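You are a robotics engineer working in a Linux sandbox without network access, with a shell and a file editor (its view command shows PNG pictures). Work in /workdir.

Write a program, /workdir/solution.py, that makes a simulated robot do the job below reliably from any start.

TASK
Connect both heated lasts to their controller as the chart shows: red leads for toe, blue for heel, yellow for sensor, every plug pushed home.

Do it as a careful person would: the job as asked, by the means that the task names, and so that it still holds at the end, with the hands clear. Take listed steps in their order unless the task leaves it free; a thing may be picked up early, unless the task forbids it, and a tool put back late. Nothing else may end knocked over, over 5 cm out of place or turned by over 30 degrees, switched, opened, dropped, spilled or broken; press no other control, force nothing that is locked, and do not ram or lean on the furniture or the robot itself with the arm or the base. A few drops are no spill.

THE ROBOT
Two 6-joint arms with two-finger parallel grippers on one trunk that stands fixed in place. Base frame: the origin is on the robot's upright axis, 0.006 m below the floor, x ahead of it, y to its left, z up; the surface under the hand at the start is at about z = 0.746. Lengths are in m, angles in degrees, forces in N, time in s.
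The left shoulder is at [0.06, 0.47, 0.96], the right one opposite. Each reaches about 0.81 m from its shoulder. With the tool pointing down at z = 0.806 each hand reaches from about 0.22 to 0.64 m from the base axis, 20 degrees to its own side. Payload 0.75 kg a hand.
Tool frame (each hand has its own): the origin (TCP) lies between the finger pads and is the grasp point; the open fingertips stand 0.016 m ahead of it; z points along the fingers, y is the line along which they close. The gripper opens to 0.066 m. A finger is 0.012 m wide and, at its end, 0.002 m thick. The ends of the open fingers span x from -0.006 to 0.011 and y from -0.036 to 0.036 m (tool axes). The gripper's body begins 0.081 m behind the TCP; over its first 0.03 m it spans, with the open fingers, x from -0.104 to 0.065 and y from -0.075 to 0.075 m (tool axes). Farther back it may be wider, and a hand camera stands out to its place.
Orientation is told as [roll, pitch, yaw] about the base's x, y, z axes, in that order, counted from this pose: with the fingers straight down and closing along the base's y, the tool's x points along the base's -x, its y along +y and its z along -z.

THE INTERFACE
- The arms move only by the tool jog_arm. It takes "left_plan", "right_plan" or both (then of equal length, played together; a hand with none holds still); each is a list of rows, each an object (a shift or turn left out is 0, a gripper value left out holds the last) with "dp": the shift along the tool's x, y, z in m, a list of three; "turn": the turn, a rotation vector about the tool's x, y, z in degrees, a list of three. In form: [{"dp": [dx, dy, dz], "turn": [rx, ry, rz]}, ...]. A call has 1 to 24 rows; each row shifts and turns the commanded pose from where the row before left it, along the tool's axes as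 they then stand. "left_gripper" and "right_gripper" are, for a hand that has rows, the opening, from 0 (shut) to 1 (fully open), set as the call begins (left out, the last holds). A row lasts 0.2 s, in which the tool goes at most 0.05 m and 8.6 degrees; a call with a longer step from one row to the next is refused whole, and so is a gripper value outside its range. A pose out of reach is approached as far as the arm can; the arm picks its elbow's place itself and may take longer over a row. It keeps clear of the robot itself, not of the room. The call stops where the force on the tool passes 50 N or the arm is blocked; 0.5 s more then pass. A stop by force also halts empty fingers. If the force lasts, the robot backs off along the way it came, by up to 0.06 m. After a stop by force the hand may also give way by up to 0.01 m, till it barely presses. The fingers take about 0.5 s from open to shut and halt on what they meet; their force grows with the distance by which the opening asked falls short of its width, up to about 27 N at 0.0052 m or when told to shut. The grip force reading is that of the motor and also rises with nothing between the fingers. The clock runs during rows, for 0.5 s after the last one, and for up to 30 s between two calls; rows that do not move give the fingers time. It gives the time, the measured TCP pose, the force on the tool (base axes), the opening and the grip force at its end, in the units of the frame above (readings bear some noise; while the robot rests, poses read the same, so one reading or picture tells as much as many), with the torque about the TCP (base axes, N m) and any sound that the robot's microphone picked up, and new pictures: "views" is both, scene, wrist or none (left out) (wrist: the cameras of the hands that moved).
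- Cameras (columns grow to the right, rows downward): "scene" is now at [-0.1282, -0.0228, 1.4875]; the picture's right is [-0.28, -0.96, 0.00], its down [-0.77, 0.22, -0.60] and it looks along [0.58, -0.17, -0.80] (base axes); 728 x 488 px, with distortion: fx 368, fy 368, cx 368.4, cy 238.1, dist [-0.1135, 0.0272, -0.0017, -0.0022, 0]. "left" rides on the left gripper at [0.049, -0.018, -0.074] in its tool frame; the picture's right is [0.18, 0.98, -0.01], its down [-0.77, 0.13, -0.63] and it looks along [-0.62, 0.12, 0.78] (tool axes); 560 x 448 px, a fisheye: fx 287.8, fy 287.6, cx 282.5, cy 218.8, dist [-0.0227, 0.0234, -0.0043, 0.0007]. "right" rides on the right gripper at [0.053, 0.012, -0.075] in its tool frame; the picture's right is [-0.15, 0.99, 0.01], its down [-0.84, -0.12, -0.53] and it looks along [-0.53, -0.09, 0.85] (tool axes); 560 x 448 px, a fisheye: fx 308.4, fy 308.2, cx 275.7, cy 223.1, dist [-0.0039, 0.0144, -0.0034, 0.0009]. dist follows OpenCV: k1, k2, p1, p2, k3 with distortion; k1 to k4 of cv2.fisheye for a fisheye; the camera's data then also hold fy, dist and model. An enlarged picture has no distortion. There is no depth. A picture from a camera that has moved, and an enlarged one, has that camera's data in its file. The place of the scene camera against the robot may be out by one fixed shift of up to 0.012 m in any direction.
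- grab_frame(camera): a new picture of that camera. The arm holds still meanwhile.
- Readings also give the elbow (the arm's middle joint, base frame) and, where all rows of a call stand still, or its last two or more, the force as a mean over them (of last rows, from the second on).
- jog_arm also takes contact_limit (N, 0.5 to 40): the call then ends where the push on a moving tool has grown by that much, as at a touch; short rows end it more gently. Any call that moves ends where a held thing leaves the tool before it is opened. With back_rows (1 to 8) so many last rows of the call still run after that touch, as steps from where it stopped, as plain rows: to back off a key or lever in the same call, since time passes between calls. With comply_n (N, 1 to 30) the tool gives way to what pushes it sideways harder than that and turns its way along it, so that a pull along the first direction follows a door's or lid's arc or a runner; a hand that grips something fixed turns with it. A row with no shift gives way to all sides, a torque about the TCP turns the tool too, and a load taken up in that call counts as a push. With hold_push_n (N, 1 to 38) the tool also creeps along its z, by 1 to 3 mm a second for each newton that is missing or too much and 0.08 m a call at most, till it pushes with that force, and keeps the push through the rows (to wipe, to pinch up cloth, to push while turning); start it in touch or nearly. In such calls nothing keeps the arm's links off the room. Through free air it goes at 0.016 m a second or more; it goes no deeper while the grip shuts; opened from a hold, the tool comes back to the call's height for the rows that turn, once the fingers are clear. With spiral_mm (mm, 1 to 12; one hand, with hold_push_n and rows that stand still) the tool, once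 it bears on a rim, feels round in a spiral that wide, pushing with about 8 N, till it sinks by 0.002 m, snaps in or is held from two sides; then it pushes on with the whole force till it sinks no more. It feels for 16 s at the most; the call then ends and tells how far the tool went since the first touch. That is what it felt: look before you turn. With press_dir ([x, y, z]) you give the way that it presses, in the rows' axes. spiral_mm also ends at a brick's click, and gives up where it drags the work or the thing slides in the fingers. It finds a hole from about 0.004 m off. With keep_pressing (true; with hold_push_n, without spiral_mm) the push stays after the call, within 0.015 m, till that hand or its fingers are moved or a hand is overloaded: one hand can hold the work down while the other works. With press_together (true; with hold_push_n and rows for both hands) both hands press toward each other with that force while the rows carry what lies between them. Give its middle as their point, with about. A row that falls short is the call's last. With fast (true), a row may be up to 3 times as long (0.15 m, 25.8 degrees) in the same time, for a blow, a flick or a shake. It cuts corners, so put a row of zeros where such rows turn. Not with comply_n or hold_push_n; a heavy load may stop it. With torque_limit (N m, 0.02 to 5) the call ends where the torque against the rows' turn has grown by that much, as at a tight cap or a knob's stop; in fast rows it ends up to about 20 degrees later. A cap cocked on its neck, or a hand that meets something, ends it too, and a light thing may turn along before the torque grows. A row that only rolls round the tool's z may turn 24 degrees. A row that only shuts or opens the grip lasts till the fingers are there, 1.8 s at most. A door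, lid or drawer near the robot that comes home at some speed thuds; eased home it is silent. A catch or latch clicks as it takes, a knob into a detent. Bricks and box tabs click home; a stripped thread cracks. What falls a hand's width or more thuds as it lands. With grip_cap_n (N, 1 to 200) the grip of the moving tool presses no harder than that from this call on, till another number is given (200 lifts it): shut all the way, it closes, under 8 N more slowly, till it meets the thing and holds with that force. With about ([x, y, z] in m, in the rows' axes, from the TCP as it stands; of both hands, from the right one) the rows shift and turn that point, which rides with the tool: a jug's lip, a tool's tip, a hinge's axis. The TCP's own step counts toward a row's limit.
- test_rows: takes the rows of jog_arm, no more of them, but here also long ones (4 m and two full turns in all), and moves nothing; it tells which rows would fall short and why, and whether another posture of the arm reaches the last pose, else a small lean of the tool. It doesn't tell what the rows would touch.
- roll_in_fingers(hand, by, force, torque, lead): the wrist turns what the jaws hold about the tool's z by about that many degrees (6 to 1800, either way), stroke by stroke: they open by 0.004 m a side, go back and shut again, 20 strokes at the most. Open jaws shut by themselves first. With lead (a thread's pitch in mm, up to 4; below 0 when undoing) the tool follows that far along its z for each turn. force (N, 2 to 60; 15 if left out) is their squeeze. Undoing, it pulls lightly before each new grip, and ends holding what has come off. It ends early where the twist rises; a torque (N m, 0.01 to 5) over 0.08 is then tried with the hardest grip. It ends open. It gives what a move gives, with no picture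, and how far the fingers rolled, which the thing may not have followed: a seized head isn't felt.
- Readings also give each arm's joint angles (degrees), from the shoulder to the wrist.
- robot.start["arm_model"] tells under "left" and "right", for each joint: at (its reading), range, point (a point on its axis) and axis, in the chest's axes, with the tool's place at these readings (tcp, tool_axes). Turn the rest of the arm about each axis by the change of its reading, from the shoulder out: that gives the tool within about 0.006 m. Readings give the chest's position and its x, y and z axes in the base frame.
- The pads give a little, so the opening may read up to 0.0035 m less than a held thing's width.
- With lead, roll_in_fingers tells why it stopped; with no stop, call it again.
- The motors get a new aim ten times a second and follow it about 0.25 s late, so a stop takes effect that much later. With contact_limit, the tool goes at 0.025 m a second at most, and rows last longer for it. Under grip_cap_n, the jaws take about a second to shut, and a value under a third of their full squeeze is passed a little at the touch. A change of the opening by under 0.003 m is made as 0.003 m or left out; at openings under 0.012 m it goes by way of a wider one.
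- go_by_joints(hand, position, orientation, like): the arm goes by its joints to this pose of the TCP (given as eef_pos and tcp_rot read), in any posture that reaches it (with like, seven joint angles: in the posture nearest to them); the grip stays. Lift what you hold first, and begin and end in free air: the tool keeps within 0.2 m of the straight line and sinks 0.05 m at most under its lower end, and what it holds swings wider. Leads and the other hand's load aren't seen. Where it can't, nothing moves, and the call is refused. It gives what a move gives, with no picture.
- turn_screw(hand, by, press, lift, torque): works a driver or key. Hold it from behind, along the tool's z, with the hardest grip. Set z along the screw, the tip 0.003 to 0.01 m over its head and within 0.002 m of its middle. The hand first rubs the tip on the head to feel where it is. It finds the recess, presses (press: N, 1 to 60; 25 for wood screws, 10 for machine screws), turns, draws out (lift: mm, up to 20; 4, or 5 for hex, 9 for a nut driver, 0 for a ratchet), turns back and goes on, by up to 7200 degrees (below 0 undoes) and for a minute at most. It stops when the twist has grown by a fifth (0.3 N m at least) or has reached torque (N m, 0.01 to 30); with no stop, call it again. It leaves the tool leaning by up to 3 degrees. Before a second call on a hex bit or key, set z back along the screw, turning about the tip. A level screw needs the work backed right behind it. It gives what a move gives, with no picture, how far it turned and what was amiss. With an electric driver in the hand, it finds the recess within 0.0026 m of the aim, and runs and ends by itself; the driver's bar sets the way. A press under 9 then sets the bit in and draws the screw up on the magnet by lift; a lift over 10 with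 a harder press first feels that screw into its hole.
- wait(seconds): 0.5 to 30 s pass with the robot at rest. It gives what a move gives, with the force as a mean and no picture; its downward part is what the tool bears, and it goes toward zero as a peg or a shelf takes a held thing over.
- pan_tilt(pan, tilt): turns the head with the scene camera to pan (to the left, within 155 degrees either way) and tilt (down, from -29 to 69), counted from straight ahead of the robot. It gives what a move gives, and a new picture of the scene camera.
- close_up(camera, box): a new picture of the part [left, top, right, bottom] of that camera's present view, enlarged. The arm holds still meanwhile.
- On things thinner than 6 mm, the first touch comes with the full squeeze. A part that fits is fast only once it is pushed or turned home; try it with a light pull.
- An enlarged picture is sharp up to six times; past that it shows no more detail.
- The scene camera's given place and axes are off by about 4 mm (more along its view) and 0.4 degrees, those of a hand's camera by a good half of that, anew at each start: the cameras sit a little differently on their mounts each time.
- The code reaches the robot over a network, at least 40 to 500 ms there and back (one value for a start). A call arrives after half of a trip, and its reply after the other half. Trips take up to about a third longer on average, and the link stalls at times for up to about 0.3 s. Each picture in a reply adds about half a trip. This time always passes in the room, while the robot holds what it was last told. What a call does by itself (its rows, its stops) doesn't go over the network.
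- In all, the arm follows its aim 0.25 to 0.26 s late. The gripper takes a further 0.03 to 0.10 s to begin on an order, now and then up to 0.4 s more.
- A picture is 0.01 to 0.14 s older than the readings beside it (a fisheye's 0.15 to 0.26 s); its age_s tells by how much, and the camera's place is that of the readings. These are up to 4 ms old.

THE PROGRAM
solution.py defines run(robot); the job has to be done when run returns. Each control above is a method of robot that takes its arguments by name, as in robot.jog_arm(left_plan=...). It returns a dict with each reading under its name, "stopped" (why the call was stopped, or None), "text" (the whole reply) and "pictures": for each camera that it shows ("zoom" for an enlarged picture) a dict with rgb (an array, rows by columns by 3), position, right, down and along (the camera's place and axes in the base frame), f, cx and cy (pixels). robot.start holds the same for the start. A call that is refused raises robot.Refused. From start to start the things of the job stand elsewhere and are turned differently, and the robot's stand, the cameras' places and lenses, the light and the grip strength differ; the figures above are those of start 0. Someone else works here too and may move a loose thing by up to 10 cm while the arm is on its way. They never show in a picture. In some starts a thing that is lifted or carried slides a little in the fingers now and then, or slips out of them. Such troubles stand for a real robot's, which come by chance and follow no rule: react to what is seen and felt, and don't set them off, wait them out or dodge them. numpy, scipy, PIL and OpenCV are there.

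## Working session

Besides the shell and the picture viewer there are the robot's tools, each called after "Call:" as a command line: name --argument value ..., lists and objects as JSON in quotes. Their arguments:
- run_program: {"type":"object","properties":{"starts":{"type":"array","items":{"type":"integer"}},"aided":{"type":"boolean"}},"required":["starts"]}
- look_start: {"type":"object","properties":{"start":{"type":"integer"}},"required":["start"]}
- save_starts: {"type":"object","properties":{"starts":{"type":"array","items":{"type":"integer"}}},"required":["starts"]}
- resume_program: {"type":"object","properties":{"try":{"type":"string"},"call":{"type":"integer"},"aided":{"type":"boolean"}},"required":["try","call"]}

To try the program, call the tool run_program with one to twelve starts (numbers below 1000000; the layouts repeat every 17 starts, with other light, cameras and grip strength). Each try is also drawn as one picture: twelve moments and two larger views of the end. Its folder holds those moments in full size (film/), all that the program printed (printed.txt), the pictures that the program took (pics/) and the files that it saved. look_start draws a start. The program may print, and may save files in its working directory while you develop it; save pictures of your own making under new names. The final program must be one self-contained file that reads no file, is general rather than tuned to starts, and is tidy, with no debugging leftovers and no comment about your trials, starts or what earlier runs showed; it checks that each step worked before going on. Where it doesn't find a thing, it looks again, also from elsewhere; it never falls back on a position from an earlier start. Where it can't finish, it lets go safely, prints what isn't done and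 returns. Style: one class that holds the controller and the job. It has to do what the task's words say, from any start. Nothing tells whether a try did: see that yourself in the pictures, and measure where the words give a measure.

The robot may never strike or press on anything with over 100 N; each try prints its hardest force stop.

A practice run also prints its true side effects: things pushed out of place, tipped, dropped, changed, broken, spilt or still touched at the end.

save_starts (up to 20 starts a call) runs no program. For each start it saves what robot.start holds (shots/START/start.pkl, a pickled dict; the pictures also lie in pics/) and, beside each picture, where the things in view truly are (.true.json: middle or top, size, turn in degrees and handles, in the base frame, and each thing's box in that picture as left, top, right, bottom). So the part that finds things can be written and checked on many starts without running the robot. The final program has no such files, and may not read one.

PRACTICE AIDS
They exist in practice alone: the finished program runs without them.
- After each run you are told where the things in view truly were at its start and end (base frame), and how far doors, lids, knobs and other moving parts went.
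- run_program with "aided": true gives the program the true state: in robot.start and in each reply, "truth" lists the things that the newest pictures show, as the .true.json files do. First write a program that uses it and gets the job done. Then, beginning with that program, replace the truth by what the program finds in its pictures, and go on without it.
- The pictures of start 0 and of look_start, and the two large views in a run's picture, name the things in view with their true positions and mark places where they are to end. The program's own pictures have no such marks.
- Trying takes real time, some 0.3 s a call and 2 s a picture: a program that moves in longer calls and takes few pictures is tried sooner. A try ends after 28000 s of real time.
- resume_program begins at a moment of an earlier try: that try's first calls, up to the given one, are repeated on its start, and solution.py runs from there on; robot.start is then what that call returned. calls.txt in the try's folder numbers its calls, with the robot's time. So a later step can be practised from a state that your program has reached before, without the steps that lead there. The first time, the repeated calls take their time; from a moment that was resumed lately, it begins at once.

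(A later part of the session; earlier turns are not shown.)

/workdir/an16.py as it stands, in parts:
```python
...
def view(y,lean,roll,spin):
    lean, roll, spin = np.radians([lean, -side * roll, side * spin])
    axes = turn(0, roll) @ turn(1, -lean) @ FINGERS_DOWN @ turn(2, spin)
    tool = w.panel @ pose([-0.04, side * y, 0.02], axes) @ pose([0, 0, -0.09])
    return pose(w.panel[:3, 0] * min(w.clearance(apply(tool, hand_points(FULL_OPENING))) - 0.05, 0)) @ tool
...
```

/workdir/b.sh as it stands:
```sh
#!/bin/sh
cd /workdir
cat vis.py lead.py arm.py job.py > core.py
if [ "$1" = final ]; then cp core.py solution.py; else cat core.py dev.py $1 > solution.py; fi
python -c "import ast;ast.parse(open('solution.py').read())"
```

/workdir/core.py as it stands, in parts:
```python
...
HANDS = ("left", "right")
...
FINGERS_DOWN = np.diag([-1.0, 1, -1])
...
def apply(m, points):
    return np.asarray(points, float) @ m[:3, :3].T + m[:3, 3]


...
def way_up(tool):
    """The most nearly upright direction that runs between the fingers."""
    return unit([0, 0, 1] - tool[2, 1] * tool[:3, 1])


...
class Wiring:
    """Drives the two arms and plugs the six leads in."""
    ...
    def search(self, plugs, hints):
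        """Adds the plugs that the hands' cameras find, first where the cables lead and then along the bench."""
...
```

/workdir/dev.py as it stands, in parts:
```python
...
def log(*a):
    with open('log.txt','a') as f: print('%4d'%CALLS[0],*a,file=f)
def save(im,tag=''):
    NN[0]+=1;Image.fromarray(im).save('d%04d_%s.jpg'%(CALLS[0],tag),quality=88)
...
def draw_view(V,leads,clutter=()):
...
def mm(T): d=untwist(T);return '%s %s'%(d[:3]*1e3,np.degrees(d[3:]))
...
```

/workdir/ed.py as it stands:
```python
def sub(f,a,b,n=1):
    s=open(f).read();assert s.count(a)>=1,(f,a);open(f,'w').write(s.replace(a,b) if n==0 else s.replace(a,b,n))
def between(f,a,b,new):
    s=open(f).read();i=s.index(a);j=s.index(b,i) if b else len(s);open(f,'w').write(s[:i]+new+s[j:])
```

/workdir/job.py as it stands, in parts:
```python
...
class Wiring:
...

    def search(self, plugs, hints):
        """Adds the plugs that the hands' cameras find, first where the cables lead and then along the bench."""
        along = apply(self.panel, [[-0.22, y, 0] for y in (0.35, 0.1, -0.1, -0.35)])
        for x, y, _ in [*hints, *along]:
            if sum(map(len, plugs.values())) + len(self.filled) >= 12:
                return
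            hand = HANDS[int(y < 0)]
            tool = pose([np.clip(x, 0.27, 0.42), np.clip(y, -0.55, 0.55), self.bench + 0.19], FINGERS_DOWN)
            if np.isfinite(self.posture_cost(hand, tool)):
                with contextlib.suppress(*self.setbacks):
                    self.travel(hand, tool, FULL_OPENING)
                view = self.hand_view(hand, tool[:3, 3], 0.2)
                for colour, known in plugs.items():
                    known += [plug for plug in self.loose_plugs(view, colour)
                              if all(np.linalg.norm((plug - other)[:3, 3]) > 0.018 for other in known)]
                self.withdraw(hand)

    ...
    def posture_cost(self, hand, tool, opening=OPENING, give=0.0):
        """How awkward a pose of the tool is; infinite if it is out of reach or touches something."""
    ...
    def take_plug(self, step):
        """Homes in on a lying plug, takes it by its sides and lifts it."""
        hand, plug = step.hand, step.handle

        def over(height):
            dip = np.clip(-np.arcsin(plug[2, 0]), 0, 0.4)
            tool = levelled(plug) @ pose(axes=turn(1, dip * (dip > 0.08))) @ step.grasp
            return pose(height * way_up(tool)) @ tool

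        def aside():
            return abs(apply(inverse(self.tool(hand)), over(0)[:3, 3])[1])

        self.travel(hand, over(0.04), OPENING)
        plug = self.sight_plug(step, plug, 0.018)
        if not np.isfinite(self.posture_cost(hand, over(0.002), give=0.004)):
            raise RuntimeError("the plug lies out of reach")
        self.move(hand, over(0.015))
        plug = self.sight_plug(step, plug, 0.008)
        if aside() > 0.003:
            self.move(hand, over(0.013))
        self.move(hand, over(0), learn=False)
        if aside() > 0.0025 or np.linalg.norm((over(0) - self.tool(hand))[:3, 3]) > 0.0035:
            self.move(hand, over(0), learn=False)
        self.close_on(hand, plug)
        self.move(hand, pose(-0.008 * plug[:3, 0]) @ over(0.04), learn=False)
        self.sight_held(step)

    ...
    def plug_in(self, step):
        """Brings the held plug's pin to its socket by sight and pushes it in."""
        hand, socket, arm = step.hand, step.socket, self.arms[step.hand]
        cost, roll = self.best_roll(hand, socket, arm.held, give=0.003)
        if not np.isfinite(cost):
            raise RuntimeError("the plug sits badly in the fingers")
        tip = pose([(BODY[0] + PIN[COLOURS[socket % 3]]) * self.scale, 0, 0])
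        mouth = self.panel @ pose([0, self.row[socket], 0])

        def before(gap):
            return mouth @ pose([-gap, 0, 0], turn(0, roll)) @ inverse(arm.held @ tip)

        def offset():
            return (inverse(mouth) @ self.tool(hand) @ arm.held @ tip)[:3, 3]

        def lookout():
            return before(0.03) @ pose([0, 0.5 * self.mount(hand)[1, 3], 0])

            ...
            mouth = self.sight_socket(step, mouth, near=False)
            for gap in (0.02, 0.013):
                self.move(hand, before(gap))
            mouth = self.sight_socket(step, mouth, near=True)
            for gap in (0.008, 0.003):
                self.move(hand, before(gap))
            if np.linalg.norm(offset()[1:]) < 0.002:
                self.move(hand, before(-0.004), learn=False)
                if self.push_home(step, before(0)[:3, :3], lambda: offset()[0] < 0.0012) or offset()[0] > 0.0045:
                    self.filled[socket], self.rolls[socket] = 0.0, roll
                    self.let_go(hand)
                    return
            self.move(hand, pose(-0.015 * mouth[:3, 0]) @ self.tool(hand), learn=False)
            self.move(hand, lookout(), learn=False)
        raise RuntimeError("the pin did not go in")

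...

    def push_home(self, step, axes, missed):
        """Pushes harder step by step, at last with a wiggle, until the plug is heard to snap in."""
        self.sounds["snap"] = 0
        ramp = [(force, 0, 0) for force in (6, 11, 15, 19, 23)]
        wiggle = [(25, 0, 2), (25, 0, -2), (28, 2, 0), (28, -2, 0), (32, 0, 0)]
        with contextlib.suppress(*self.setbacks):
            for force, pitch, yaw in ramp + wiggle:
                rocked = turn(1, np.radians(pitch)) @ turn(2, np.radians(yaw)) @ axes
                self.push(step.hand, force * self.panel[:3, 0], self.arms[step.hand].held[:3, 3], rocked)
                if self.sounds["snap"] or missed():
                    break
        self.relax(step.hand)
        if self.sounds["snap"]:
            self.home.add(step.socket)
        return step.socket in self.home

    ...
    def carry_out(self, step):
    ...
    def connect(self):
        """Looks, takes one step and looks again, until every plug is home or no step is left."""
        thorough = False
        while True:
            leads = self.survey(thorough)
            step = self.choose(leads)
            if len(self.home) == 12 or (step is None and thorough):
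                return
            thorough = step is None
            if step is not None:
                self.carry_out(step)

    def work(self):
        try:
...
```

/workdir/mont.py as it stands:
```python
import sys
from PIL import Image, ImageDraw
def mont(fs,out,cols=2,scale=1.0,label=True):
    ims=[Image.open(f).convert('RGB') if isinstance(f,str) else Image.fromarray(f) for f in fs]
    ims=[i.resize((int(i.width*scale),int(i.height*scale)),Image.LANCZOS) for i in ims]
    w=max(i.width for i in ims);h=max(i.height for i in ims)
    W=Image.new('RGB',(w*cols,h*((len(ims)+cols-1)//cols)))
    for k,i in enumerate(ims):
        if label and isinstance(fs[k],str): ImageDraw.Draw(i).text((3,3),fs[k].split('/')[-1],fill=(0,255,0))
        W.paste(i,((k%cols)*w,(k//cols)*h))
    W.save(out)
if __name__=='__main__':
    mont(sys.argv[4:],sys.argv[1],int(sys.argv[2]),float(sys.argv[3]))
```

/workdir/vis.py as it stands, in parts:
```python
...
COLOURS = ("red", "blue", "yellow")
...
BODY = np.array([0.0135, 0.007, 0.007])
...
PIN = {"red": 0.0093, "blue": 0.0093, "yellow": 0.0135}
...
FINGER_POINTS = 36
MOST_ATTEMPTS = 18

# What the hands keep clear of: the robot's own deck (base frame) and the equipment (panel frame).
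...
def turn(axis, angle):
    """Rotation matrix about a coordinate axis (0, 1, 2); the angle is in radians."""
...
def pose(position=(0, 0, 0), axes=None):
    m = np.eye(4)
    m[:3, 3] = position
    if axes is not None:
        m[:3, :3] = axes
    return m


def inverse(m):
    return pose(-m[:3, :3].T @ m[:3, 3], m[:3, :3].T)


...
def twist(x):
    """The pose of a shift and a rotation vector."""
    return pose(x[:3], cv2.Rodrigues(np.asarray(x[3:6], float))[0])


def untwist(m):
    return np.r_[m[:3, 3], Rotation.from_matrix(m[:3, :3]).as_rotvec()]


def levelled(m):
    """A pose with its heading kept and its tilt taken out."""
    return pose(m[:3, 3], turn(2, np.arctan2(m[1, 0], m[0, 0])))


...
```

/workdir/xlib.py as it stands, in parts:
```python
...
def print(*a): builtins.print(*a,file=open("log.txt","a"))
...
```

```bash
cd /workdir && ./b.sh final && cat lg.sh sm.sh mo.sh ed.py res.py; ls runs | tail -30; for r in 023_start124 023_start129 022_start112; do echo == $r; grep -n -B6 -A3 "out of reach" runs/$r/log.txt | grep -v "   mv" | cut -c1-220; done
```

```text
#!/bin/sh
# lg.sh RUN [grep pattern]
grep -E "${2:-.}" /workdir/runs/$1/log.txt | sed 's/  */ /g; s/\[ /[/g; s/ \]/]/g; s/\. / /g; s/\.\]/]/g' | cut -c1-${3:-210}
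#!/bin/sh
# sm.sh PREFIX : one-screen summary of trouble in each run
for d in /workdir/runs/$1*; do r=$(basename $d); echo "== $r"; grep -E "SHIFT|SETBACK|!!|END|PUSH False|SURVEY True|Error|noplug|noheld" $d/log.txt | grep -v "None \['heard: snap'\]" | sed 's/  */ /g; s/\[ /[/g; s/ \]/]/g; s/\. / /g; s/\.\]/]/g; s/(the readings are.*//; s/\[-*0 -*0 /[/g' | cut -c1-${2:-150}; done
#!/bin/sh
# mo.sh RUN cols scale call_tag...  (montage of dev pictures into v/m.png)
r=$1; c=$2; s=$3; shift 3; f=""
for n in "$@"; do f="$f $(ls /workdir/runs/$r/d$(printf %04d $n)_*.jpg)"; done
python /workdir/mont.py /workdir/v/m.png $c $s $f
def sub(f,a,b,n=1):
    s=open(f).read();assert s.count(a)>=1,(f,a);open(f,'w').write(s.replace(a,b) if n==0 else s.replace(a,b,n))
def between(f,a,b,new):
    s=open(f).read();i=s.index(a);j=s.index(b,i) if b else len(s);open(f,'w').write(s[:i]+new+s[j:])
RESUME=('016_start5',328);STEPS=[3]
021_start13
021_start14
021_start15
021_start16
021_start8
021_start9
022_start102
022_start103
022_start104
022_start105
022_start106
022_start107
022_start108
022_start109
022_start110
022_start111
022_start112
022_start113
023_start114
023_start115
023_start116
023_start117
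023_start118
023_start120
023_start122
023_start123
023_start124
023_start125
023_start126
023_start129
== 023_start124
102- 139 SURVEY False home [1, 8, 11]  ['roo', 'roo', 'boo', 'b#o', 'y##', 'yoo'] t=292
103- 139 STEP left blue 4 cost 4.9 at [-39.6 165.3 -32.6] [ -0.   -0.  -99.7] grasp [15. 22. -0.] z15 SHIFT-shift [-200.   125.3  -32.6] [  -0.    -0.  -124.4]
105- 141   plug [0.87] [-0.8  0.7 -0.5] [-3.9 11.7 10. ]
106: 141   SETBACK the plug lies out of reach
108- 146 SURVEY False home [1, 8, 11]  ['roo', 'roo', 'boo', 'bo#', 'y##', 'yoo'] t=305
109- 146 STEP left blue 4 cost 4.9 at [-39.7 165.3 -32.6] [ -0.   -0.  -99.7] grasp [15. 22. -0.] z15 SHIFT-shift [-200.   125.3  -32.6] [  -0.    -0.  -123.9]
111- 148   plug [0.9] [-0.7  0.9 -0.6] [-3.9 11.9  9.9]
112: 148   SETBACK the plug lies out of reach
114- 153 SURVEY False home [1, 8, 11]  ['roo', 'roo', 'boo', 'bo#', 'y##', 'yoo'] t=316
115- 153 STEP right red 9 cost 2.6 at [ -49.8 -382.6  -32.6] [  0.    0.  -73.5] grasp [-30.  10.  -0.] z13 
--
138- 179 SURVEY False home [1, 8, 9, 11]  ['ro#', 'roo', 'boo', 'bo#', 'y##', 'yoo'] t=368
139- 179 STEP left blue 4 cost 5.0 at [-39.7 165.3 -32.6] [ -0.   -0.  -99.7] grasp [15. 22. -0.] z15 SHIFT-shift [-200.   125.3  -32.6] [  -0.    -0.  -123.9]
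141- 181   plug [0.88] [-0.9  0.8 -0.5] [-4.2 11.7  9.9]
142: 181   SETBACK the plug lies out of reach
144- 186 SURVEY False home [1, 8, 9, 11]  ['ro#', 'roo', 'boo', 'bo#', 'y##', 'yoo'] t=379
145- 186 STEP right red 6 cost 0.3 at [-54.8 -25.8 -32.6] [ 0.   0.  21.6] grasp [-25.   0.  -0.] z12 
--
168- 212 SURVEY False home [1, 6, 8, 9, 11]  ['r##', 'roo', 'boo', 'b#o', 'y##', 'yoo'] t=427
169- 212 STEP right yellow 5 cost 2.7 at [-39.3  -1.5 -32.6] [  0.    0.  -57.9] grasp [-35.  10.  -0.] z12 
171- 215   plug [0.94] [-1.9 -0.1 -0.8] [ 1.2  2.  -4.8]
172: 215   SETBACK the plug lies out of reach
174- 221 SURVEY False home [1, 6, 8, 9, 11]  ['r##', 'roo', 'boo', 'b#o', 'y##', 'yoo'] t=441
175- 221 STEP right yellow 5 cost 5.2 at [-39.3  -1.5 -32.6] [  0.   0. -58.] grasp [-30.  22.  -0.] z15 SHIFT-shift [-160.    -1.5  -32.6] [  0.   0. -83.]
== 023_start129
113- 149 SURVEY False home [6, 7, 9, 10]  ['r##', 'roo', 'b##', 'boo', 'yoo', 'yoo'] t=312
114- 149 STEP left yellow 2 cost 2.9 at [-126.9  450.6  -34. ] [  0.    0.  134.1] grasp [-35.   0.  -0.] z11 
116- 152   plug [0.88] [-0.6 -1.1 -0.3] [ 2.8  1.  13. ]
117: 152   SETBACK the plug lies out of reach
119- 158 SURVEY False home [6, 7, 9, 10]  ['r##', 'roo', 'b##', 'boo', 'yoo', 'yoo'] t=327
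120- 158 STEP left yellow 5 cost 3.4 at [-53.7 116.3 -34. ] [  0.    0.  -80.9] grasp [-15.  22.   0.] z15 SHIFT-shift [-90.   76.3 -34. ] [ -0.   -0.  -90.1]
== 022_start112
16-  34 CAL right [ 8.4 -5.7 -2.6] [-1.3  0.   0.1  4.7 -0.1 -2.9] [ 0.1  0.1 -0.5  1.2] [0.6 1.5 2.5] [0. 0. 0.] [5, 5, 5, 3, 4, 3] panel [543.1  30.  786.4] [0.  0.  6.8] 1.032
17-  37 SURVEY False home []  ['roo', 'roo', 'boo', 'boo', 'yoo', 'yoo', 'yo?'] t=67
18-  37 STEP right red 9 cost 0.9 at [ -70.7 -413.7  -34.1] [  0.    0.  -79.4] grasp [-40.   0.  -0.] z10 
20-  39   plug [0.94] [-0.7  1.9 -2.1] [ 0.2  0.4 -5.1]
21:  39   SETBACK the plug lies out of reach
23-  44 SURVEY False home []  ['roo', 'roo', 'boo', 'boo', 'yoo', 'yoo', 'yo?'] t=81
24-  44 STEP right blue 10 cost 1.8 at [ -24.6 -383.4  -34.1] [  0.    0.  -50.9] grasp [-40.  10.   0.] z12 
```

```bash
cd /workdir && grep -h "PUSH False" runs/02[0-3]_*/log.txt | sed 's/  */ /g; s/\[ /[/g; s/ \]/]/g' | cut -c1-330; echo; cat ps.py; python ps.py 023 | tail -20
```

```text
 102 PUSH False [0.3 1.9 -0.6] 6:[0.6 1.6 -0.8] end [-0.3 2.4 -1.8]
 215 PUSH False [-1.7 5.2 0.5] 6:[0.5 6.1 1.6] end [0.3 6.1 1.7]
 226 PUSH False [-1.6 2.6 -0.8] 6:[-1.4 4. -0.9] end [-1.6 4.7 0.8]
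 237 PUSH False [-1.7 3.8 -1.3] 6:[-1.7 5.6 -3.] end [-1.8 5.3 -3.1]
 248 PUSH False [-2.1 4.3 -1.6] 6:[-2.1 6.1 -2.5] end [-2. 6.6 -4.2]
 259 PUSH False [-1.8 2.9 -1.2] 6:[-1.7 4.4 -1.] end [-1.9 4.2 0.4]
 270 PUSH False [-1.9 4.9 -2.3] 6:[-1.8 7.6 -4.8] end [-2.8 7.2 -8.1]
 83 PUSH False [0.5 3.3 1.2] 6:[0.6 3.4 1.] end [0.5 3.3 1.2]
 448 PUSH False [2.8 0.4 0.5] 6:[5.5 -0.1 1.] 11:[7.8 -0.6 1.1] 15:[8.4 -1.2 1.8] 19:[9.6 -1. 2.6] 23:[11.3 -1.1 3.6] 25:[18.6 -0.7 8.4] 25:[18.5 -1.4 8.1] 28:[18.8 -1.5 7.6] 28:[19.1 -1.3 8.1] 32:[19.1 -1.5 8.2] end [18.4 -0. 7.9]
 56 PUSH False [0.5 -0.6 -0.2] 6:[0.8 -0.4 -0.1] end [0.4 -0.5 0.1]
 412 PUSH False [0.7 -0.4 -0.5] 6:[0.9 -0.2 -0.6] end [0.9 -0.4 -0.3]
 369 PUSH False [0.6 1.1 -0.] 6:[1. 1.2 -0.2] end [0.2 3. -1.]
 59 PUSH False [0.2 -0.2 -1.3] 6:[0.3 0. -1.2] end [2.4 0.3 0.6]
 240 PUSH False [0.8 0.8 -0.6] 6:[1. 1.2 -0.8] end [2.7 0.6 -0.1]
 251 PUSH False [-0.2 0.2 -2.2] 6:[-0.2 0.4 -2.4] end [-0.7 0.7 -3.2]
 447 PUSH False [0.5 -2. -0.5] 6:[0.6 -2.1 -0.6] end [0.4 -1.8 -0.8]
 323 PUSH False [0.6 -2.4 -1.] 6:[0.9 -2.4 -1.1] end [0.1 -1.9 -1.6]
 57 PUSH False [-0.1 -0.6 -1.3] 6:[0. -0.7 -1.3] end [1.2 -0.3 -1.4]
 189 PUSH False [-0.7 1. -1.3] 6:[-0.6 1.6 -1.9] end [-1.3 0.2 -2.3]
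 559 PUSH False [-0.1 -1.1 -1.8] 6:[0.3 -3.1 -2.4] end [0.2 -3.6 -2.4]
 144 PUSH False [0.6 -1.5 -0.3] 6:[0.8 -1.9 -0.5] end [1.1 -0.9 0.1]
 384 PUSH False [0.8 -0.6 -0.7] 6:[1.1 -0.6 -0.8] end [2.2 -0. -0.]
 395 PUSH False [-0.2 -3.1 -0.9] 6:[-0. -4.9 -1.9] end [-0.6 -6.6 -2.]
 146 PUSH False [-0.3 0.9 -1.3] 6:[-0.2 0.9 -1.3] end [1.3 0.3 -0.7]
 342 PUSH False [0.2 1.4 -0.4] 6:[0.3 1.8 -0.6] end [-0.4 1.3 -1.4]
 353 PUSH False [0.4 1.5 -1.4] 6:[0.9 2.5 -1.8] end [-0.3 2.5 -2.5]
 86 PUSH False [-1.1 -1.4 -1.2] 6:[-1.1 -2.1 -1.2] end [-0.9 -1.5 -1.]
 97 PUSH False [-1.1 -2.4 -1.6] 6:[-1.1 -3.3 -1.9] end [-1. -2.4 -2.2]
 108 PUSH False [-0.9 -1.8 -1.8] 6:[-1. -2.7 -2.] end [-1.2 -2.4 -2.2]
 246 PUSH False [-0. 0.5 0.3] 6:[0.2 1.1 0.3] end [-0.2 0.5 0.3]
 214 PUSH False [0.6 -0.8 -0.4] 6:[0.5 -1.1 -0.3] end [1.5 0.3 0.3]
 291 PUSH False [0.3 1.5 -0.3] 6:[0.3 1.9 -0.6] end [-1.3 1.3 -1.1]
 86 PUSH False [0.5 -0.1 -1.6] 6:[1.1 0.1 -1.3] end [2.4 0.5 -0.6]
 398 PUSH False [-0.9 3.3 -3.9] 6:[-0.9 5.2 -5.1] end [-1.5 8.1 -5.1]
 157 PUSH False [1.9 0.2 -0.2] 6:[5.9 0.1 0.6] 11:[7.8 0.3 1.5] 15:[9.5 0. 2.4] 19:[18.2 -0.2 7.9] 23:[20.5 -0.4 8.6] 25:[20.7 -0.1 8.4] 25:[20.8 -0.8 8.3] 28:[20.9 -0.6 7.5] 28:[20.9 -0.4 8.9] 32:[20.8 -0.8 8.2] end [20.1 0.1 8.8]
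 340 PUSH False [0.4 2.8 -0.3] 6:[0.6 3.7 -1.1] end [0.4 3.7 -0.8]
 387 PUSH False [2.6 -0. 0.5] 6:[5.6 -0.1 1.1] 11:[7.6 -0.2 1.7] 15:[9.6 -0.5 2.] 19:[16.6 -0.2 6.8] 23:[18.8 -0.3 7.8] 25:[19.2 -0.2 7.6] 25:[19.1 -0.7 7.4] 28:[19.3 -0.3 7.] 28:[19.1 -0.5 8.2] 32:[19.1 -0.2 7.8] end [18.8 -0.2 7.8]
 486 PUSH False [0.3 -2.3 1.2] 6:[1. -2.7 0.6] end [0.2 -2.5 -0.3]
 497 PUSH False [-0.3 -1. -0.8] 6:[-0.1 -1.3 -0.9] end [-0.4 -1.8 -1.]
 355 PUSH False [0.2 2.1 -0.9] 6:[0.4 2.1 -1.1] end [-0.6 2.6 -1.7]

import re,sys,glob
for d in sorted(glob.glob('runs/%s*'%sys.argv[1])):
    out=[];g=''
    for l in open(d+'/log.txt'):
        w=l.split()
        if 'STEP' in l: so=w[2][0].upper()+w[4]
        if ' held ' in l: g=w[-1]
        if 'PUSH' in l:
            st=re.findall(r'(\d+):\[\s*([-\d.]+)\s+([-\d.]+)\s+([-\d.]+)',l)
            lat=max([abs(complex(float(s[2]),float(s[3]))) for s in st] or [0])
            out.append('%s:%s%s/%.0f'%(so,st[-1][0] if st else 0,'' if 'True' in l else 'X',lat))
    print(d[9:],g,' '.join(out))
start114 32.7 L2:15/0 L5:15/1 L4:11/0 L1:11/0 R9:19/3 R6:11/1 R11:28/4 R8:19/1 L0:6/1 L3:11/0 R10:15/2 R7:11/0
start115 31.8 L1:15/1 L4:15/0 R9:15/1 R6:15/1 R10:19/1 R7:15/1 L2:19/1 L5:11/0 L3:19/0 L0:15/0 R8:6X/2 R8:6X/3 R8:19/2 R11:19/2
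start116 32.5 L2:19/1 L1:11/0 R10:15/0 R7:15/0 L4:15/1 L5:11/1 L0:19/1 L3:15/0 R11:15/1 R8:15/1 R9:15/1 R6:11/1
start117 32.8 R5:15/0 L2:6X/2 L2:6X/4 L2:6X/3 L2:19/1 R10:15/0 R7:11/0 L1:15/1 R4:11/1 R6:11/0 R9:11/1 R8:15/1 R11:19/1 R3:15/0 L0:11/1
start118 28.1 L3:15/1 R9:15/1 L0:15/0 R4:23/3 R6:15/1 L1:15/1 R7:6X/1 R7:15/1 R10:15/1 R11:19/1 R8:19/1 L2:19/1 R5:15/1
start120 30.8 R10:15/1 R7:11/0 R6:15/1 R9:11/1 L2:19/1 L5:6X/1 L5:23/1 L0:25/1 L3:19/1 R11:15/1 R8:15/0 R4:11/1 L1:19/1
start122 30.8 L0:19/2 L3:19/1 R9:11/1 R10:15/1 R6:15/1 R7:15/2 L2:15/1 R5:15/1 R8:19/0 R11:19/1 R4:11/1 L1:25/2
start123 31.6 R9:15/1 R6:15/1 L1:11/1 R4:15/1 R5:15/1 R2:25/2 L0:11/1 R3:6X/2 R3:11/1 R11:19/2 R8:19/1 R10:15/1 R7:19/1
start124 29.4 R8:15/0 R11:6X/1 R11:19/1 L1:19/1 R9:11/0 R6:11/0 L4:15/1 L3:15/1 R7:11/0 R10:11/1 R5:6X/7 R5:15/0 L0:15/1 L2:15/2
start125 32.9 L2:15/1 R5:15/1 R7:15/1 R10:15/2 R9:15/1 R6:15/1 R8:15/1 R11:15/1 L1:15/1 L4:11/1 L0:11/1 L3:11/1
start126 21.3 L4:11/1 L1:15/2 L2:32X/9 L2:6/5 L5:11/0 R6:11/2 R9:11/1 R10:11/1 R7:11/0 R8:6X/4 R8:11/0 R11:32X/8 R11:6/1 L0:11/2 L3:6X/3 L3:6X/2 L3:11/0
start129 32.8 R9:15/1 R6:11/0 R7:15/1 R10:15/1 L5:15/1 L2:19/0 L3:15/1 L0:19/0 R11:15/1 R8:6X/2 R8:15/0 L4:19/1 L1:19/0
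```

```bash
cd /workdir && cat > an20.py <<'E'
import re,sys,glob
res=[]
for d in sorted(glob.glob('runs/02[0-9]_*')):
    try: L=open(d+'/log.txt').read().splitlines()
    except: continue
    for l in L:
        w=l.split()
        if 'STEP' in l: col=w[3];press='press' in l;lean=re.search(r'grasp \[\s*([-\d.]+)',l)[1]
        if ' held ' in l: g=w[-1]
        if 'PUSH True' in l and not press:
            st=re.findall(r'(\d+):\[\s*([-\d.]+)\s+([-\d.]+)\s+([-\d.]+)',l)
            pin=13.5 if col=='yellow' else 9.3
            if len(st)>1: res.append((round(float(st[-2][1])-pin,1),round(float(st[-1][1])-pin,1),st[-1][3],st[-1][0],col,lean,g,d[5:],w[0]))
res.sort()
print(len(res))
for r in res[-10:]: print(r)
print()
res.sort(key=lambda r:r[1])
for r in res[-10:]: print(r)
E
python an20.py
```

```text
427
(-1.7, 0.7, '0.7', '19', 'yellow', '-40.', '22.1', '020_start3', '332')
(-1.6, 0.5, '0.', '15', 'red', '-35.', '32.9', '023_start117', '433')
(-1.5, 1.4, '0.2', '19', 'yellow', '-40.', '27.7', '023_start118', '317')
(-1.3, 0.1, '-1.1', '19', 'blue', '-35.', '33.6', '023_start129', '397')
(-1.3, 0.2, '0.3', '11', 'red', '-35.', '33.2', '021_start10', '103')
(-1.3, 0.4, '-0.1', '19', 'yellow', '-35.', '33.4', '021_start11', '269')
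(-1.1, 1.4, '-0.2', '15', 'blue', '-30.', '31.6', '023_start115', '200')
(-1.1, 2.0, '-0.6', '15', 'blue', '-40.', '26.6', '020_start0', '272')
(-0.9, 2.6, '0.1', '15', 'yellow', '-25.', '32.6', '023_start117', '378')
(2.0, 5.3, '3.3', '28', 'yellow', '-40.', '32.7', '023_start114', '247')

(-1.5, 1.4, '0.2', '19', 'yellow', '-40.', '27.7', '023_start118', '317')
(-1.1, 1.4, '-0.2', '15', 'blue', '-30.', '31.6', '023_start115', '200')
(-4.6, 1.5, '2.2', '15', 'blue', '-40.', '22.0', '023_start126', '106')
(-4.0, 1.5, '0.1', '11', 'blue', '-15.', '33.2', '023_start117', '297')
(-1.1, 2.0, '-0.6', '15', 'blue', '-40.', '26.6', '020_start0', '272')
(-0.9, 2.6, '0.1', '15', 'yellow', '-25.', '32.6', '023_start117', '378')
(-2.9, 2.8, '-1.2', '11', 'yellow', '-20.', '26.9', '020_start0', '300')
(-2.4, 2.8, '-0.6', '11', 'red', '-25.', '27.0', '020_start0', '116')
(-1.8, 3.3, '0.5', '25', 'yellow', '-40.', '31.8', '022_start109', '385')
(2.0, 5.3, '3.3', '28', 'yellow', '-40.', '32.7', '023_start114', '247')
```

```bash
cd /workdir && python - <<'E'
from ed import *
sub('job.py','''        hand, plug = step.hand, step.handle

        def over(height):
            dip = np.clip(-np.arcsin(plug[2, 0]), 0, 0.4)
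            tool = levelled(plug) @ pose(axes=turn(1, dip * (dip > 0.08))) @ step.grasp
            return pose(height * way_up(tool)) @ tool
''','''        hand, plug, leeway = step.hand, step.handle, 0

        def over(height):
            """The tool above the grasp, turned from the plug's lie toward the planned one by up to leeway."""
            dip = np.clip(-np.arcsin(plug[2, 0]), 0, 0.4)
            lying = levelled(plug) @ pose(axes=turn(1, dip * (dip > 0.08)))
            skew = np.clip(untwist(inverse(lying) @ step.handle), -leeway, leeway) * [0, 0, 0, 1, 1, 1]
            tool = lying @ twist(skew) @ step.grasp
            return pose(height * way_up(tool)) @ tool
''')
sub('job.py','''        if not np.isfinite(self.posture_cost(hand, over(0.002), give=0.004)):
            raise RuntimeError("the plug lies out of reach")
''','''        while not np.isfinite(self.posture_cost(hand, over(0.002), give=0.004)):
            leeway += 0.05
            if leeway > MOST_SKEW:
                raise RuntimeError("the plug lies out of reach")
''')
sub('vis.py','MOST_ATTEMPTS = 18\n','MOST_SKEW = np.radians(12)\nMOST_ATTEMPTS = 18\n')
sub('job.py','''        tip = pose([(BODY[0] + PIN[COLOURS[socket % 3]]) * self.scale, 0, 0])
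''','''        pin = PIN[COLOURS[socket % 3]] * self.scale
        tip = pose([BODY[0] * self.scale + pin, 0, 0])
''')
sub('job.py','''        def lookout():
            return before(0.03)''','''        def futile():
            """Whether the pin stands on the socket's rim or the fingers have slid along the plug."""
            return not 0.0012 < offset()[0] < pin + 0.0045

        def lookout():
            return before(0.03)''')
sub('job.py','lambda: offset()[0] < 0.0012)','futile)')
sub('job.py','def push_home(self, step, axes, missed):','def push_home(self, step, axes, futile):')
sub('job.py','or missed():','or futile():')
E
ls runs/022_start109/s*.pkl; ./lg.sh 022_start109 "SURVEY|STEP"; ls runs/023_start124/s*.pkl | head -8
```

```text
runs/022_start109/s0039.pkl
runs/022_start109/s0056.pkl
runs/022_start109/s0084.pkl
runs/022_start109/s0101.pkl
runs/022_start109/s0128.pkl
runs/022_start109/s0146.pkl
runs/022_start109/s0163.pkl
runs/022_start109/s0191.pkl
runs/022_start109/s0209.pkl
runs/022_start109/s0227.pkl
runs/022_start109/s0257.pkl
runs/022_start109/s0286.pkl
runs/022_start109/s0314.pkl
runs/022_start109/s0343.pkl
runs/022_start109/s0357.pkl
runs/022_start109/s0389.pkl
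runs/022_start109/s0419.pkl
runs/022_start109/s0446.pkl
runs/022_start109/s0463.pkl
runs/022_start109/s0490.pkl
runs/022_start109/s0505.pkl
runs/022_start109/s0521.pkl
runs/022_start109/s0538.pkl
runs/022_start109/s0575.pkl
 42 SURVEY False home [] ['roo', 'ro?', 'boo', 'boo', 'yoo', 'yoo'] t=84
 42 STEP left blue 4 cost 2.7 at [-66.8 131.4 -31.8] [-0 -0 -107.8] grasp [15 12 0] z14 SHIFT-shift [-125 131.4 -31.8] [-0 -0 -119.4]
 59 SURVEY False home [] ['roo', 'ro?', 'boo', 'boo', 'yoo', 'yoo'] t=122
 59 STEP left blue 4 cost 0.2 at [-125.2 132.7 -31.8] [-0 -0 -119.1] grasp [-30 0 -0] z12 
 87 SURVEY False home [4] ['roo', 'ro?', 'boo', 'b#o', 'yoo', 'yoo'] t=189
 87 STEP left blue 1 cost 2.5 at [-115.2 337.3 -31.8] [0 0 70.2] grasp [-15 0 -0] z11 SHIFT-shift [-90 217.3 -31.8] [0 0 55]
 104 SURVEY False home [4] ['roo', 'ro?', 'boo', 'bo#', 'yoo', 'yoo'] t=233
 104 STEP left blue 1 cost 1.0 at [-130.8 265.9 -31.8] [0 0 55.3] grasp [-40 0 -0] z11 
 131 SURVEY False home [1, 4] ['roo', 'ro?', 'b##', 'boo', 'yoo', 'yoo'] t=290
 131 STEP left yellow 2 cost 2.8 at [-112.4 303.4 -31.8] [0 0 129.9] grasp [0 0 -0] z10 SHIFT-shift [-125 263.4 -31.8] [0 0 80.9]
 149 SURVEY False home [1, 4] ['roo', 'ro?', 'b##', 'boo', 'yoo', 'yoo'] t=330
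 149 STEP right red 9 cost 3.0 at [-60 -305.6 -31.8] [-0 -0 -100.4] grasp [0 12 -0] z13 SHIFT-shift [-125 -385.6 -31.8] [-0 -0 -93.8]
 166 SURVEY False home [1, 4] ['roo', 'ro?', 'b##', 'boo', 'yoo', 'yoo'] t=367
 166 STEP right blue 10 cost 1.5 at [-116.3 -311.1 -31.8] [0 0 -74.6] grasp [-40 0 -0] z15 
 194 SURVEY False home [1, 4, 10] ['roo', 'ro?', 'b##', 'b#o', 'yoo', 'yoo'] t=442
 194 STEP left yellow 2 cost 2.3 at [-124.2 269.6 -31.8] [0 0 99.8] grasp [-15 0 -0] z11 SHIFT-shift [-125 269.6 -31.8] [0 0 63]
 212 SURVEY False home [1, 4, 10] ['roo', 'ro?', 'b##', 'bo#', 'yoo', 'yoo'] t=483
 212 STEP right yellow 5 cost 3.5 at [-31.3 -51.9 -31.8] [0 0 -56.1] grasp [-15 22 0] z16 SHIFT-shift [-90 -131.9 -31.8] [0 0 -83.7]
 230 SURVEY False home [1, 4, 10] ['roo', 'ro?', 'b##', 'b#o', 'yoo', 'yoo'] t=521
 230 STEP right blue 7 cost 0.7 at [-184.6 -3.9 -31.8] [0 0 99.3] grasp [-35 0 -0] z11 
 260 SURVEY False home [1, 4, 7, 10] ['roo', 'ro?', 'b##', 'b##', 'yoo', 'yoo'] t=591
 260 STEP right red 6 cost 0.8 at [-131.2 -44.3 -31.8] [0 0 108.9] grasp [-35 0 -0] z11 
 289 SURVEY False home [1, 4, 6, 7, 10] ['ro#', 'ro?', 'b##', 'b##', 'yoo', 'yoo'] t=658
 289 STEP right red 9 cost 2.3 at [-121.6 -289.1 -31.8] [-0 -0 -120.1] grasp [-30 0 -0] z12 
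 317 SURVEY False home [1, 4, 6, 7, 9, 10] ['r##', 'ro?', 'b##', 'b##', 'yoo', 'yoo'] t=722
 317 STEP left yellow 5 cost 0.4 at [-89 -141 -31.8] [0 0 -85.9] grasp [-35 0 -0] z11 
 346 SURVEY False home [1, 4, 5, 6, 7, 9, 10] ['r##', 'ro?', 'b##', 'b##', 'yoo', 'y#?'] t=798
 346 STEP left yellow 2 cost 7.4 at [-97.6 60.2 -31.8] [0 0 97.5] grasp [-15 0 -0] z9 SHIFT-drag [-160 -19.8 -31.8] [0 0 81.1]
 360 SURVEY False home [1, 4, 5, 6, 7, 9, 10] ['r##', 'ro?', 'b##', 'b##', 'yoo', 'yo#'] t=842
 360 STEP left yellow 2 cost 1.1 at [-149 142.4 -31.8] [0 0 99.9] grasp [-40 0 -0] z11 
 392 SURVEY False home [1, 2, 4, 5, 6, 7, 9, 10] ['r##', 'ro?', 'b##', 'b##', 'y##', 'yoo'] t=922
 392 STEP right yellow 8 cost 1.0 at [-220.4 -95.1 -31.8] [0 0 121] grasp [-44 0 -0] z10 
 422 SURVEY False home [1, 2, 4, 5, 6, 7, 8, 9, 10] ['r##', 'ro?', 'b##', 'b##', 'y##', 'y#o'] t=990
 422 STEP right yellow 11 cost 1.9 at [-228.2 -343.3 -31.8] [-0 -0 -107.3] grasp [-40 -10 -0] z12 
 449 SURVEY False home [1, 2, 4, 5, 6, 7, 8, 9, 10, 11] ['r##', 'ro?', 'b##', 'b##', 'y##', 'y##'] t=1050
 449 STEP left red 0 cost 3.2 at [-194.3 340.4 -31.8] [0 0 67.3] grasp [0 12 -0] z13 SHIFT-shift [-125 340.4 -31.8] [0 0 62.9]
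 466 SURVEY False home [1, 2, 4, 5, 6, 7, 8, 9, 10, 11] ['r##', 'ro?', 'b##', 'b##', 'y##', 'y##'] t=1082
 466 STEP left red 0 cost 0.9 at [-124.9 341.7 -31.8] [0 0 57.9] grasp [-35 0 -0] z11 
 493 SURVEY False home [0, 1, 2, 4, 5, 6, 7, 8, 9, 10, 11] ['r##', 'r#?', 'b##', 'b##', 'y##', 'y##'] t=1137
 493 STEP left red 3 cost 4.6 at [-196.5 152.7 -31.8] [-0 -0 -134.7] grasp [-30 0 -0] z9 SHIFT-drag [-160 232.7 -31.8] [-0 -0 -123]
 508 SURVEY False home [0, 1, 2, 4, 5, 6, 7, 8, 9, 10, 11] ['r##', 'r#?', 'b##', 'b##', 'y##', 'y##'] t=1178
 508 STEP left red 3 cost 4.7 at [-216.5 155 -31.8] [-0 -0 -133.2] grasp [-42 0 -0] z8 SHIFT-drag [-160 195 -31.8] [-0 -0 -139.1]
 524 SURVEY False home [0, 1, 2, 4, 5, 6, 7, 8, 9, 10, 11] ['r##', 'ro#', 'b##', 'b##', 'y##', 'y##'] t=1218
 524 STEP left red 3 cost 2.3 at [-181.3 93.1 -31.8] [0 0 -70.6] grasp [0 -12 -0] z13 SHIFT-shift [-160 93.1 -31.8] [-0 -0 -90]
 541 SURVEY False home [0, 1, 2, 4, 5, 6, 7, 8, 9, 10, 11] ['r##', 'ro#', 'b##', 'b##', 'y##', 'y##'] t=1251
 541 STEP left red 3 cost 1.8 at [-167.6 90.4 -31.8] [0 0 -66.9] grasp [-20 -10 -0] z13 
 578 SURVEY False home [0, 1, 2, 3, 4, 5, 6, 7, 8, 9, 10, 11] ['r##', 'r##', 'b##', 'b##', 'y##', 'y##'] t=1330
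runs/023_start124/s0037.pkl
runs/023_start124/s0064.pkl
runs/023_start124/s0104.pkl
runs/023_start124/s0136.pkl
runs/023_start124/s0143.pkl
runs/023_start124/s0150.pkl
runs/023_start124/s0176.pkl
runs/023_start124/s0183.pkl
```

```bash
cd /workdir && cat > res.py <<'E'
RESUME=('022_start109',446);STEPS=[8]
_lp=Wiring.loose_plugs
def lp(s,view,colour):
    r=_lp(s,view,colour)
    scene=view['position'][2]>1.3
    if not scene:
        log('  handview',colour,[mm(inverse(s.panel)@p) for p in r])
        if colour=='red': save(draw_view(view,[SimpleNamespace(course=[],ends=[SimpleNamespace(plug=p,seen=True)]*2) for p in r]),'hv');save(s.robot.pic['rgb'],'hraw')
    return [] if scene and colour=='red' else r
Wiring.loose_plugs=lp
E
./b.sh res.py
```

```text
(no output)
```

Call:
resume_program --try "022_start109" --call 446

```text
start 109: the program ran to its end; ended at 1209 s after 146 calls; force stops 0; side effects: none; picture: runs/024_start109/film.png
truly, at the start (base frame, m): red lead middle [0.229, 0.239, 0.742]; red plug middle [0.248, 0.408, 0.746], turned -94.0 degrees; red plug middle [0.189, 0.072, 0.746], turned -145.0 degrees; blue lead middle [0.415, 0.372, 0.743]; blue plug middle [0.404, 0.531, 0.746], turned -13.0 degrees; blue plug middle [0.385, 0.205, 0.746], turned -109.0 degrees; yellow lead middle [0.396, 0.233, 0.742]; yellow plug middle [0.356, 0.402, 0.746], turned -34.0 degrees; yellow plug middle [0.396, 0.058, 0.746], turned -109.0 degrees; red lead middle [0.37, -0.071, 0.743]; red plug middle [0.33, 0.096, 0.746], turned -88.0 degrees; red plug middle [0.412, -0.233, 0.746], turned -97.0 degrees; blue lead middle [0.308, -0.072, 0.742]; blue plug middle [0.265, 0.097, 0.746], turned -58.0 degrees; blue plug middle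 [0.354, -0.24, 0.746], turned -93.0 degrees; yellow lead middle [0.295, -0.186, 0.742]
truly, at the end (base frame, m): red lead middle [0.336, 0.391, 0.755]; red plug middle [0.429, 0.385, 0.78], turned 19.0 degrees; red plug middle [0.262, 0.279, 0.747], turned -42.0 degrees; blue lead middle [0.363, 0.237, 0.759]; blue plug middle [0.433, 0.34, 0.781], turned 61.0 degrees; blue plug middle [0.442, 0.142, 0.78], turned -161.0 degrees; yellow lead middle [0.391, 0.163, 0.773]; yellow plug middle [0.436, 0.295, 0.781], turned 94.0 degrees; yellow plug middle [0.445, 0.098, 0.781], turned 79.0 degrees; red lead middle [0.387, -0.025, 0.768]; red plug middle [0.445, 0.054, 0.781], turned 90.0 degrees; red plug middle [0.453, -0.145, 0.781], turned -88.0 degrees; blue lead middle [0.378, -0.074, 0.774]; blue plug middle [0.447, 0.009, 0.781], turned 178.0 degrees; blue plug middle [0.454, -0.19, 0.78], turned -140.0 degrees; yellow lead middle [0.372, -0.138, 0.77]
```

```bash
cd /workdir && ./lg.sh 024_start109 "SURVEY|STEP|handview red|SETBACK|END|Error|PUSH" 200; ls runs/024_start109/*hv*
```

```text
 449 SURVEY False home [1, 2, 4, 5, 6, 7, 8, 9, 10, 11] ['r##', 'b##', 'b##', 'y##', 'y##'] t=802
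 454 handview red ['[-194.7 337.1 -31.8] [0 0 69.9]']
 458 handview red []
 462 handview red []
 466 handview red []
 468 SURVEY True home [1, 2, 4, 5, 6, 7, 8, 9, 10, 11] ['r##', 'ro?', 'b##', 'b##', 'y##', 'y##'] t=835
 468 STEP left red 0 cost 3.2 at [-194.7 337.1 -31.8] [0 0 69.9] grasp [0 12 -0] z13 SHIFT-shift [-125 337.1 -31.8] [0 0 62.3]
 485 SURVEY False home [1, 2, 4, 5, 6, 7, 8, 9, 10, 11] ['r##', 'b##', 'b##', 'y##', 'y##'] t=867
 490 handview red ['[-124.5 334.4 -31.8] [0 0 58.4]']
 494 handview red []
 498 handview red []
 502 handview red []
 504 SURVEY True home [1, 2, 4, 5, 6, 7, 8, 9, 10, 11] ['r##', 'ro?', 'b##', 'b##', 'y##', 'y##'] t=900
 504 STEP left red 0 cost 0.9 at [-124.5 334.4 -31.8] [0 0 58.4] grasp [-35 0 -0] z11 
 524 PUSH True [2 0.1 -0.9] 6:[4.2 0.1 -1.1] 11:[7 0 -1] end [6.9 0.2 -0.8]
 531 SURVEY False home [0, 1, 2, 4, 5, 6, 7, 8, 9, 10, 11] ['r##', 'r#?', 'b##', 'b##', 'y##', 'y##'] t=954
 531 STEP left red 3 cost 4.6 at [-197.2 153 -31.8] [-0 -0 -131.7] grasp [-30 0 -0] z9 SHIFT-drag [-160 233 -31.8] [-0 -0 -123.2]
 546 SURVEY False home [0, 1, 2, 4, 5, 6, 7, 8, 9, 10, 11] ['r##', 'r#?', 'b##', 'b##', 'y##', 'y##'] t=991
 546 STEP left red 3 cost 5.4 at [-179.6 227.6 -31.8] [-0 -0 -116.5] grasp [-30 0 -0] z9 SHIFT-drag [-125 307.6 -31.8] [-0 -0 -123.6]
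 561 SURVEY False home [0, 1, 2, 4, 5, 6, 7, 8, 9, 10, 11] ['r##', 'r#?', 'b##', 'b##', 'y##', 'y##'] t=1028
 561 STEP left red 3 cost 4.1 at [-186 179.2 -31.8] [-0 -0 -137] grasp [-15 0 -0] z9 SHIFT-drag [-125 259.2 -31.8] [-0 -0 -129.6]
 577 SURVEY False home [0, 1, 2, 4, 5, 6, 7, 8, 9, 10, 11] ['r##', 'r#?', 'b##', 'b##', 'y##', 'y##'] t=1065
 577 STEP left red 3 cost 4.2 at [-152.8 198.5 -31.8] [-0 -0 -120.7] grasp [-15 0 -0] z9 SHIFT-drag [-125 278.5 -31.8] [-0 -0 -117.7]
 592 SURVEY False home [0, 1, 2, 4, 5, 6, 7, 8, 9, 10, 11] ['r##', 'r#?', 'b##', 'b##', 'y##', 'y##'] t=1099
 592 END 11 missing [3] steps 23 t=1099
runs/024_start109/d0454_hv.jpg
runs/024_start109/d0458_hv.jpg
runs/024_start109/d0462_hv.jpg
runs/024_start109/d0466_hv.jpg
runs/024_start109/d0490_hv.jpg
runs/024_start109/d0494_hv.jpg
runs/024_start109/d0498_hv.jpg
runs/024_start109/d0502_hv.jpg
```

```bash
cd /workdir && ./mo.sh 024_start109 4 0.7 454 458 462 466
```

```text
(no output)
```

View /workdir/v/m.png

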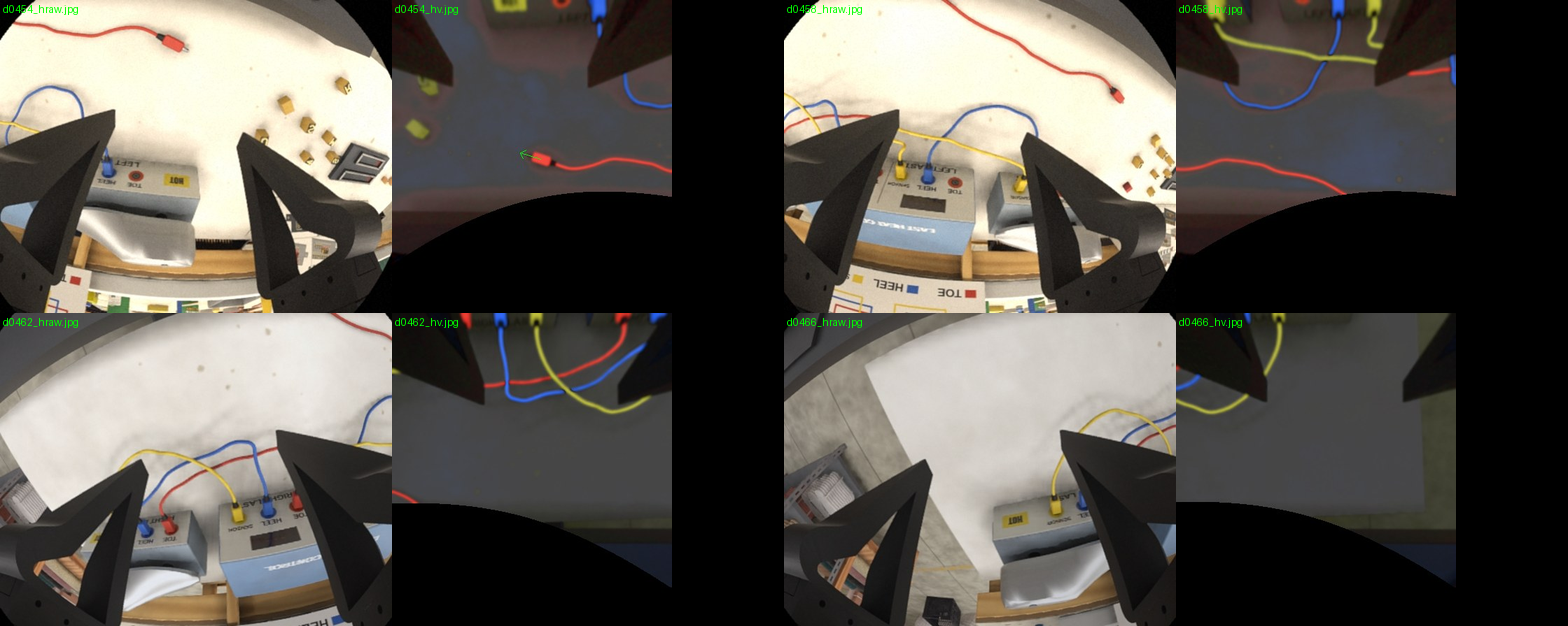

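```bash
cd /workdir && python - <<'E'
from ed import *
between('job.py','    def search(self, plugs, hints):','            if np.isfinite(self.posture_cost(hand, tool)):\n                with','''    def search(self, plugs, hints):
        """Adds the plugs that the hands' cameras find, first where the cables lead and then along the bench."""
        for along in [apply(inverse(self.panel), hint)[1] for hint in hints] + [0.35, 0.1, -0.1, -0.35]:
            if sum(map(len, plugs.values())) + len(self.filled) >= 12:
                return
            x, y, _ = apply(self.panel, [-0.2, along, 0])
            hand = HANDS[int(y < 0)]
            tool = pose([np.clip(x, 0.27, 0.42), y, self.bench + 0.19], turn(1, 0.45) @ FINGERS_DOWN)
''')
sub('job.py','''            thorough = step is None
            if step is not None:
                self.carry_out(step)
''','''            if step is not None:
                self.carry_out(step)
            thorough = step is None or (self.attempts[step.socket] > 3 and step.socket not in self.filled)
''')
E
sed -i 's/STEPS=\[8\]/STEPS=[7]/' res.py; ./b.sh res.py
```

```text
(no output)
```

Call:
resume_program --try "022_start109" --call 446

```text
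start 109: the program ran to its end; ended at 1126 s after 114 calls; force stops 0; side effects: none; picture: runs/025_start109/film.png
truly, at the start (base frame, m): red lead middle [0.229, 0.239, 0.742]; red plug middle [0.248, 0.408, 0.746], turned -94.0 degrees; red plug middle [0.189, 0.072, 0.746], turned -145.0 degrees; blue lead middle [0.415, 0.372, 0.743]; blue plug middle [0.404, 0.531, 0.746], turned -13.0 degrees; blue plug middle [0.385, 0.205, 0.746], turned -109.0 degrees; yellow lead middle [0.396, 0.233, 0.742]; yellow plug middle [0.356, 0.402, 0.746], turned -34.0 degrees; yellow plug middle [0.396, 0.058, 0.746], turned -109.0 degrees; red lead middle [0.37, -0.071, 0.743]; red plug middle [0.33, 0.096, 0.746], turned -88.0 degrees; red plug middle [0.412, -0.233, 0.746], turned -97.0 degrees; blue lead middle [0.308, -0.072, 0.742]; blue plug middle [0.265, 0.097, 0.746], turned -58.0 degrees; blue plug middle [0.354, -0.24, 0.746], turned -93.0 degrees; yellow lead middle [0.295, -0.186, 0.742]
truly, at the end (base frame, m): red lead middle [0.307, 0.333, 0.752]; red plug middle [0.43, 0.385, 0.78], turned 41.0 degrees; red plug middle [0.231, 0.194, 0.746], turned -30.0 degrees; blue lead middle [0.363, 0.237, 0.759]; blue plug middle [0.433, 0.34, 0.781], turned 61.0 degrees; blue plug middle [0.442, 0.142, 0.78], turned -161.0 degrees; yellow lead middle [0.391, 0.163, 0.773]; yellow plug middle [0.436, 0.295, 0.781], turned 94.0 degrees; yellow plug middle [0.445, 0.098, 0.781], turned 79.0 degrees; red lead middle [0.387, -0.025, 0.768]; red plug middle [0.445, 0.054, 0.781], turned 90.0 degrees; red plug middle [0.453, -0.145, 0.781], turned -88.0 degrees; blue lead middle [0.378, -0.074, 0.774]; blue plug middle [0.447, 0.009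, 0.781], turned 178.0 degrees; blue plug middle [0.454, -0.19, 0.78], turned -140.0 degrees; yellow lead middle [0.372, -0.138, 0.77]
```

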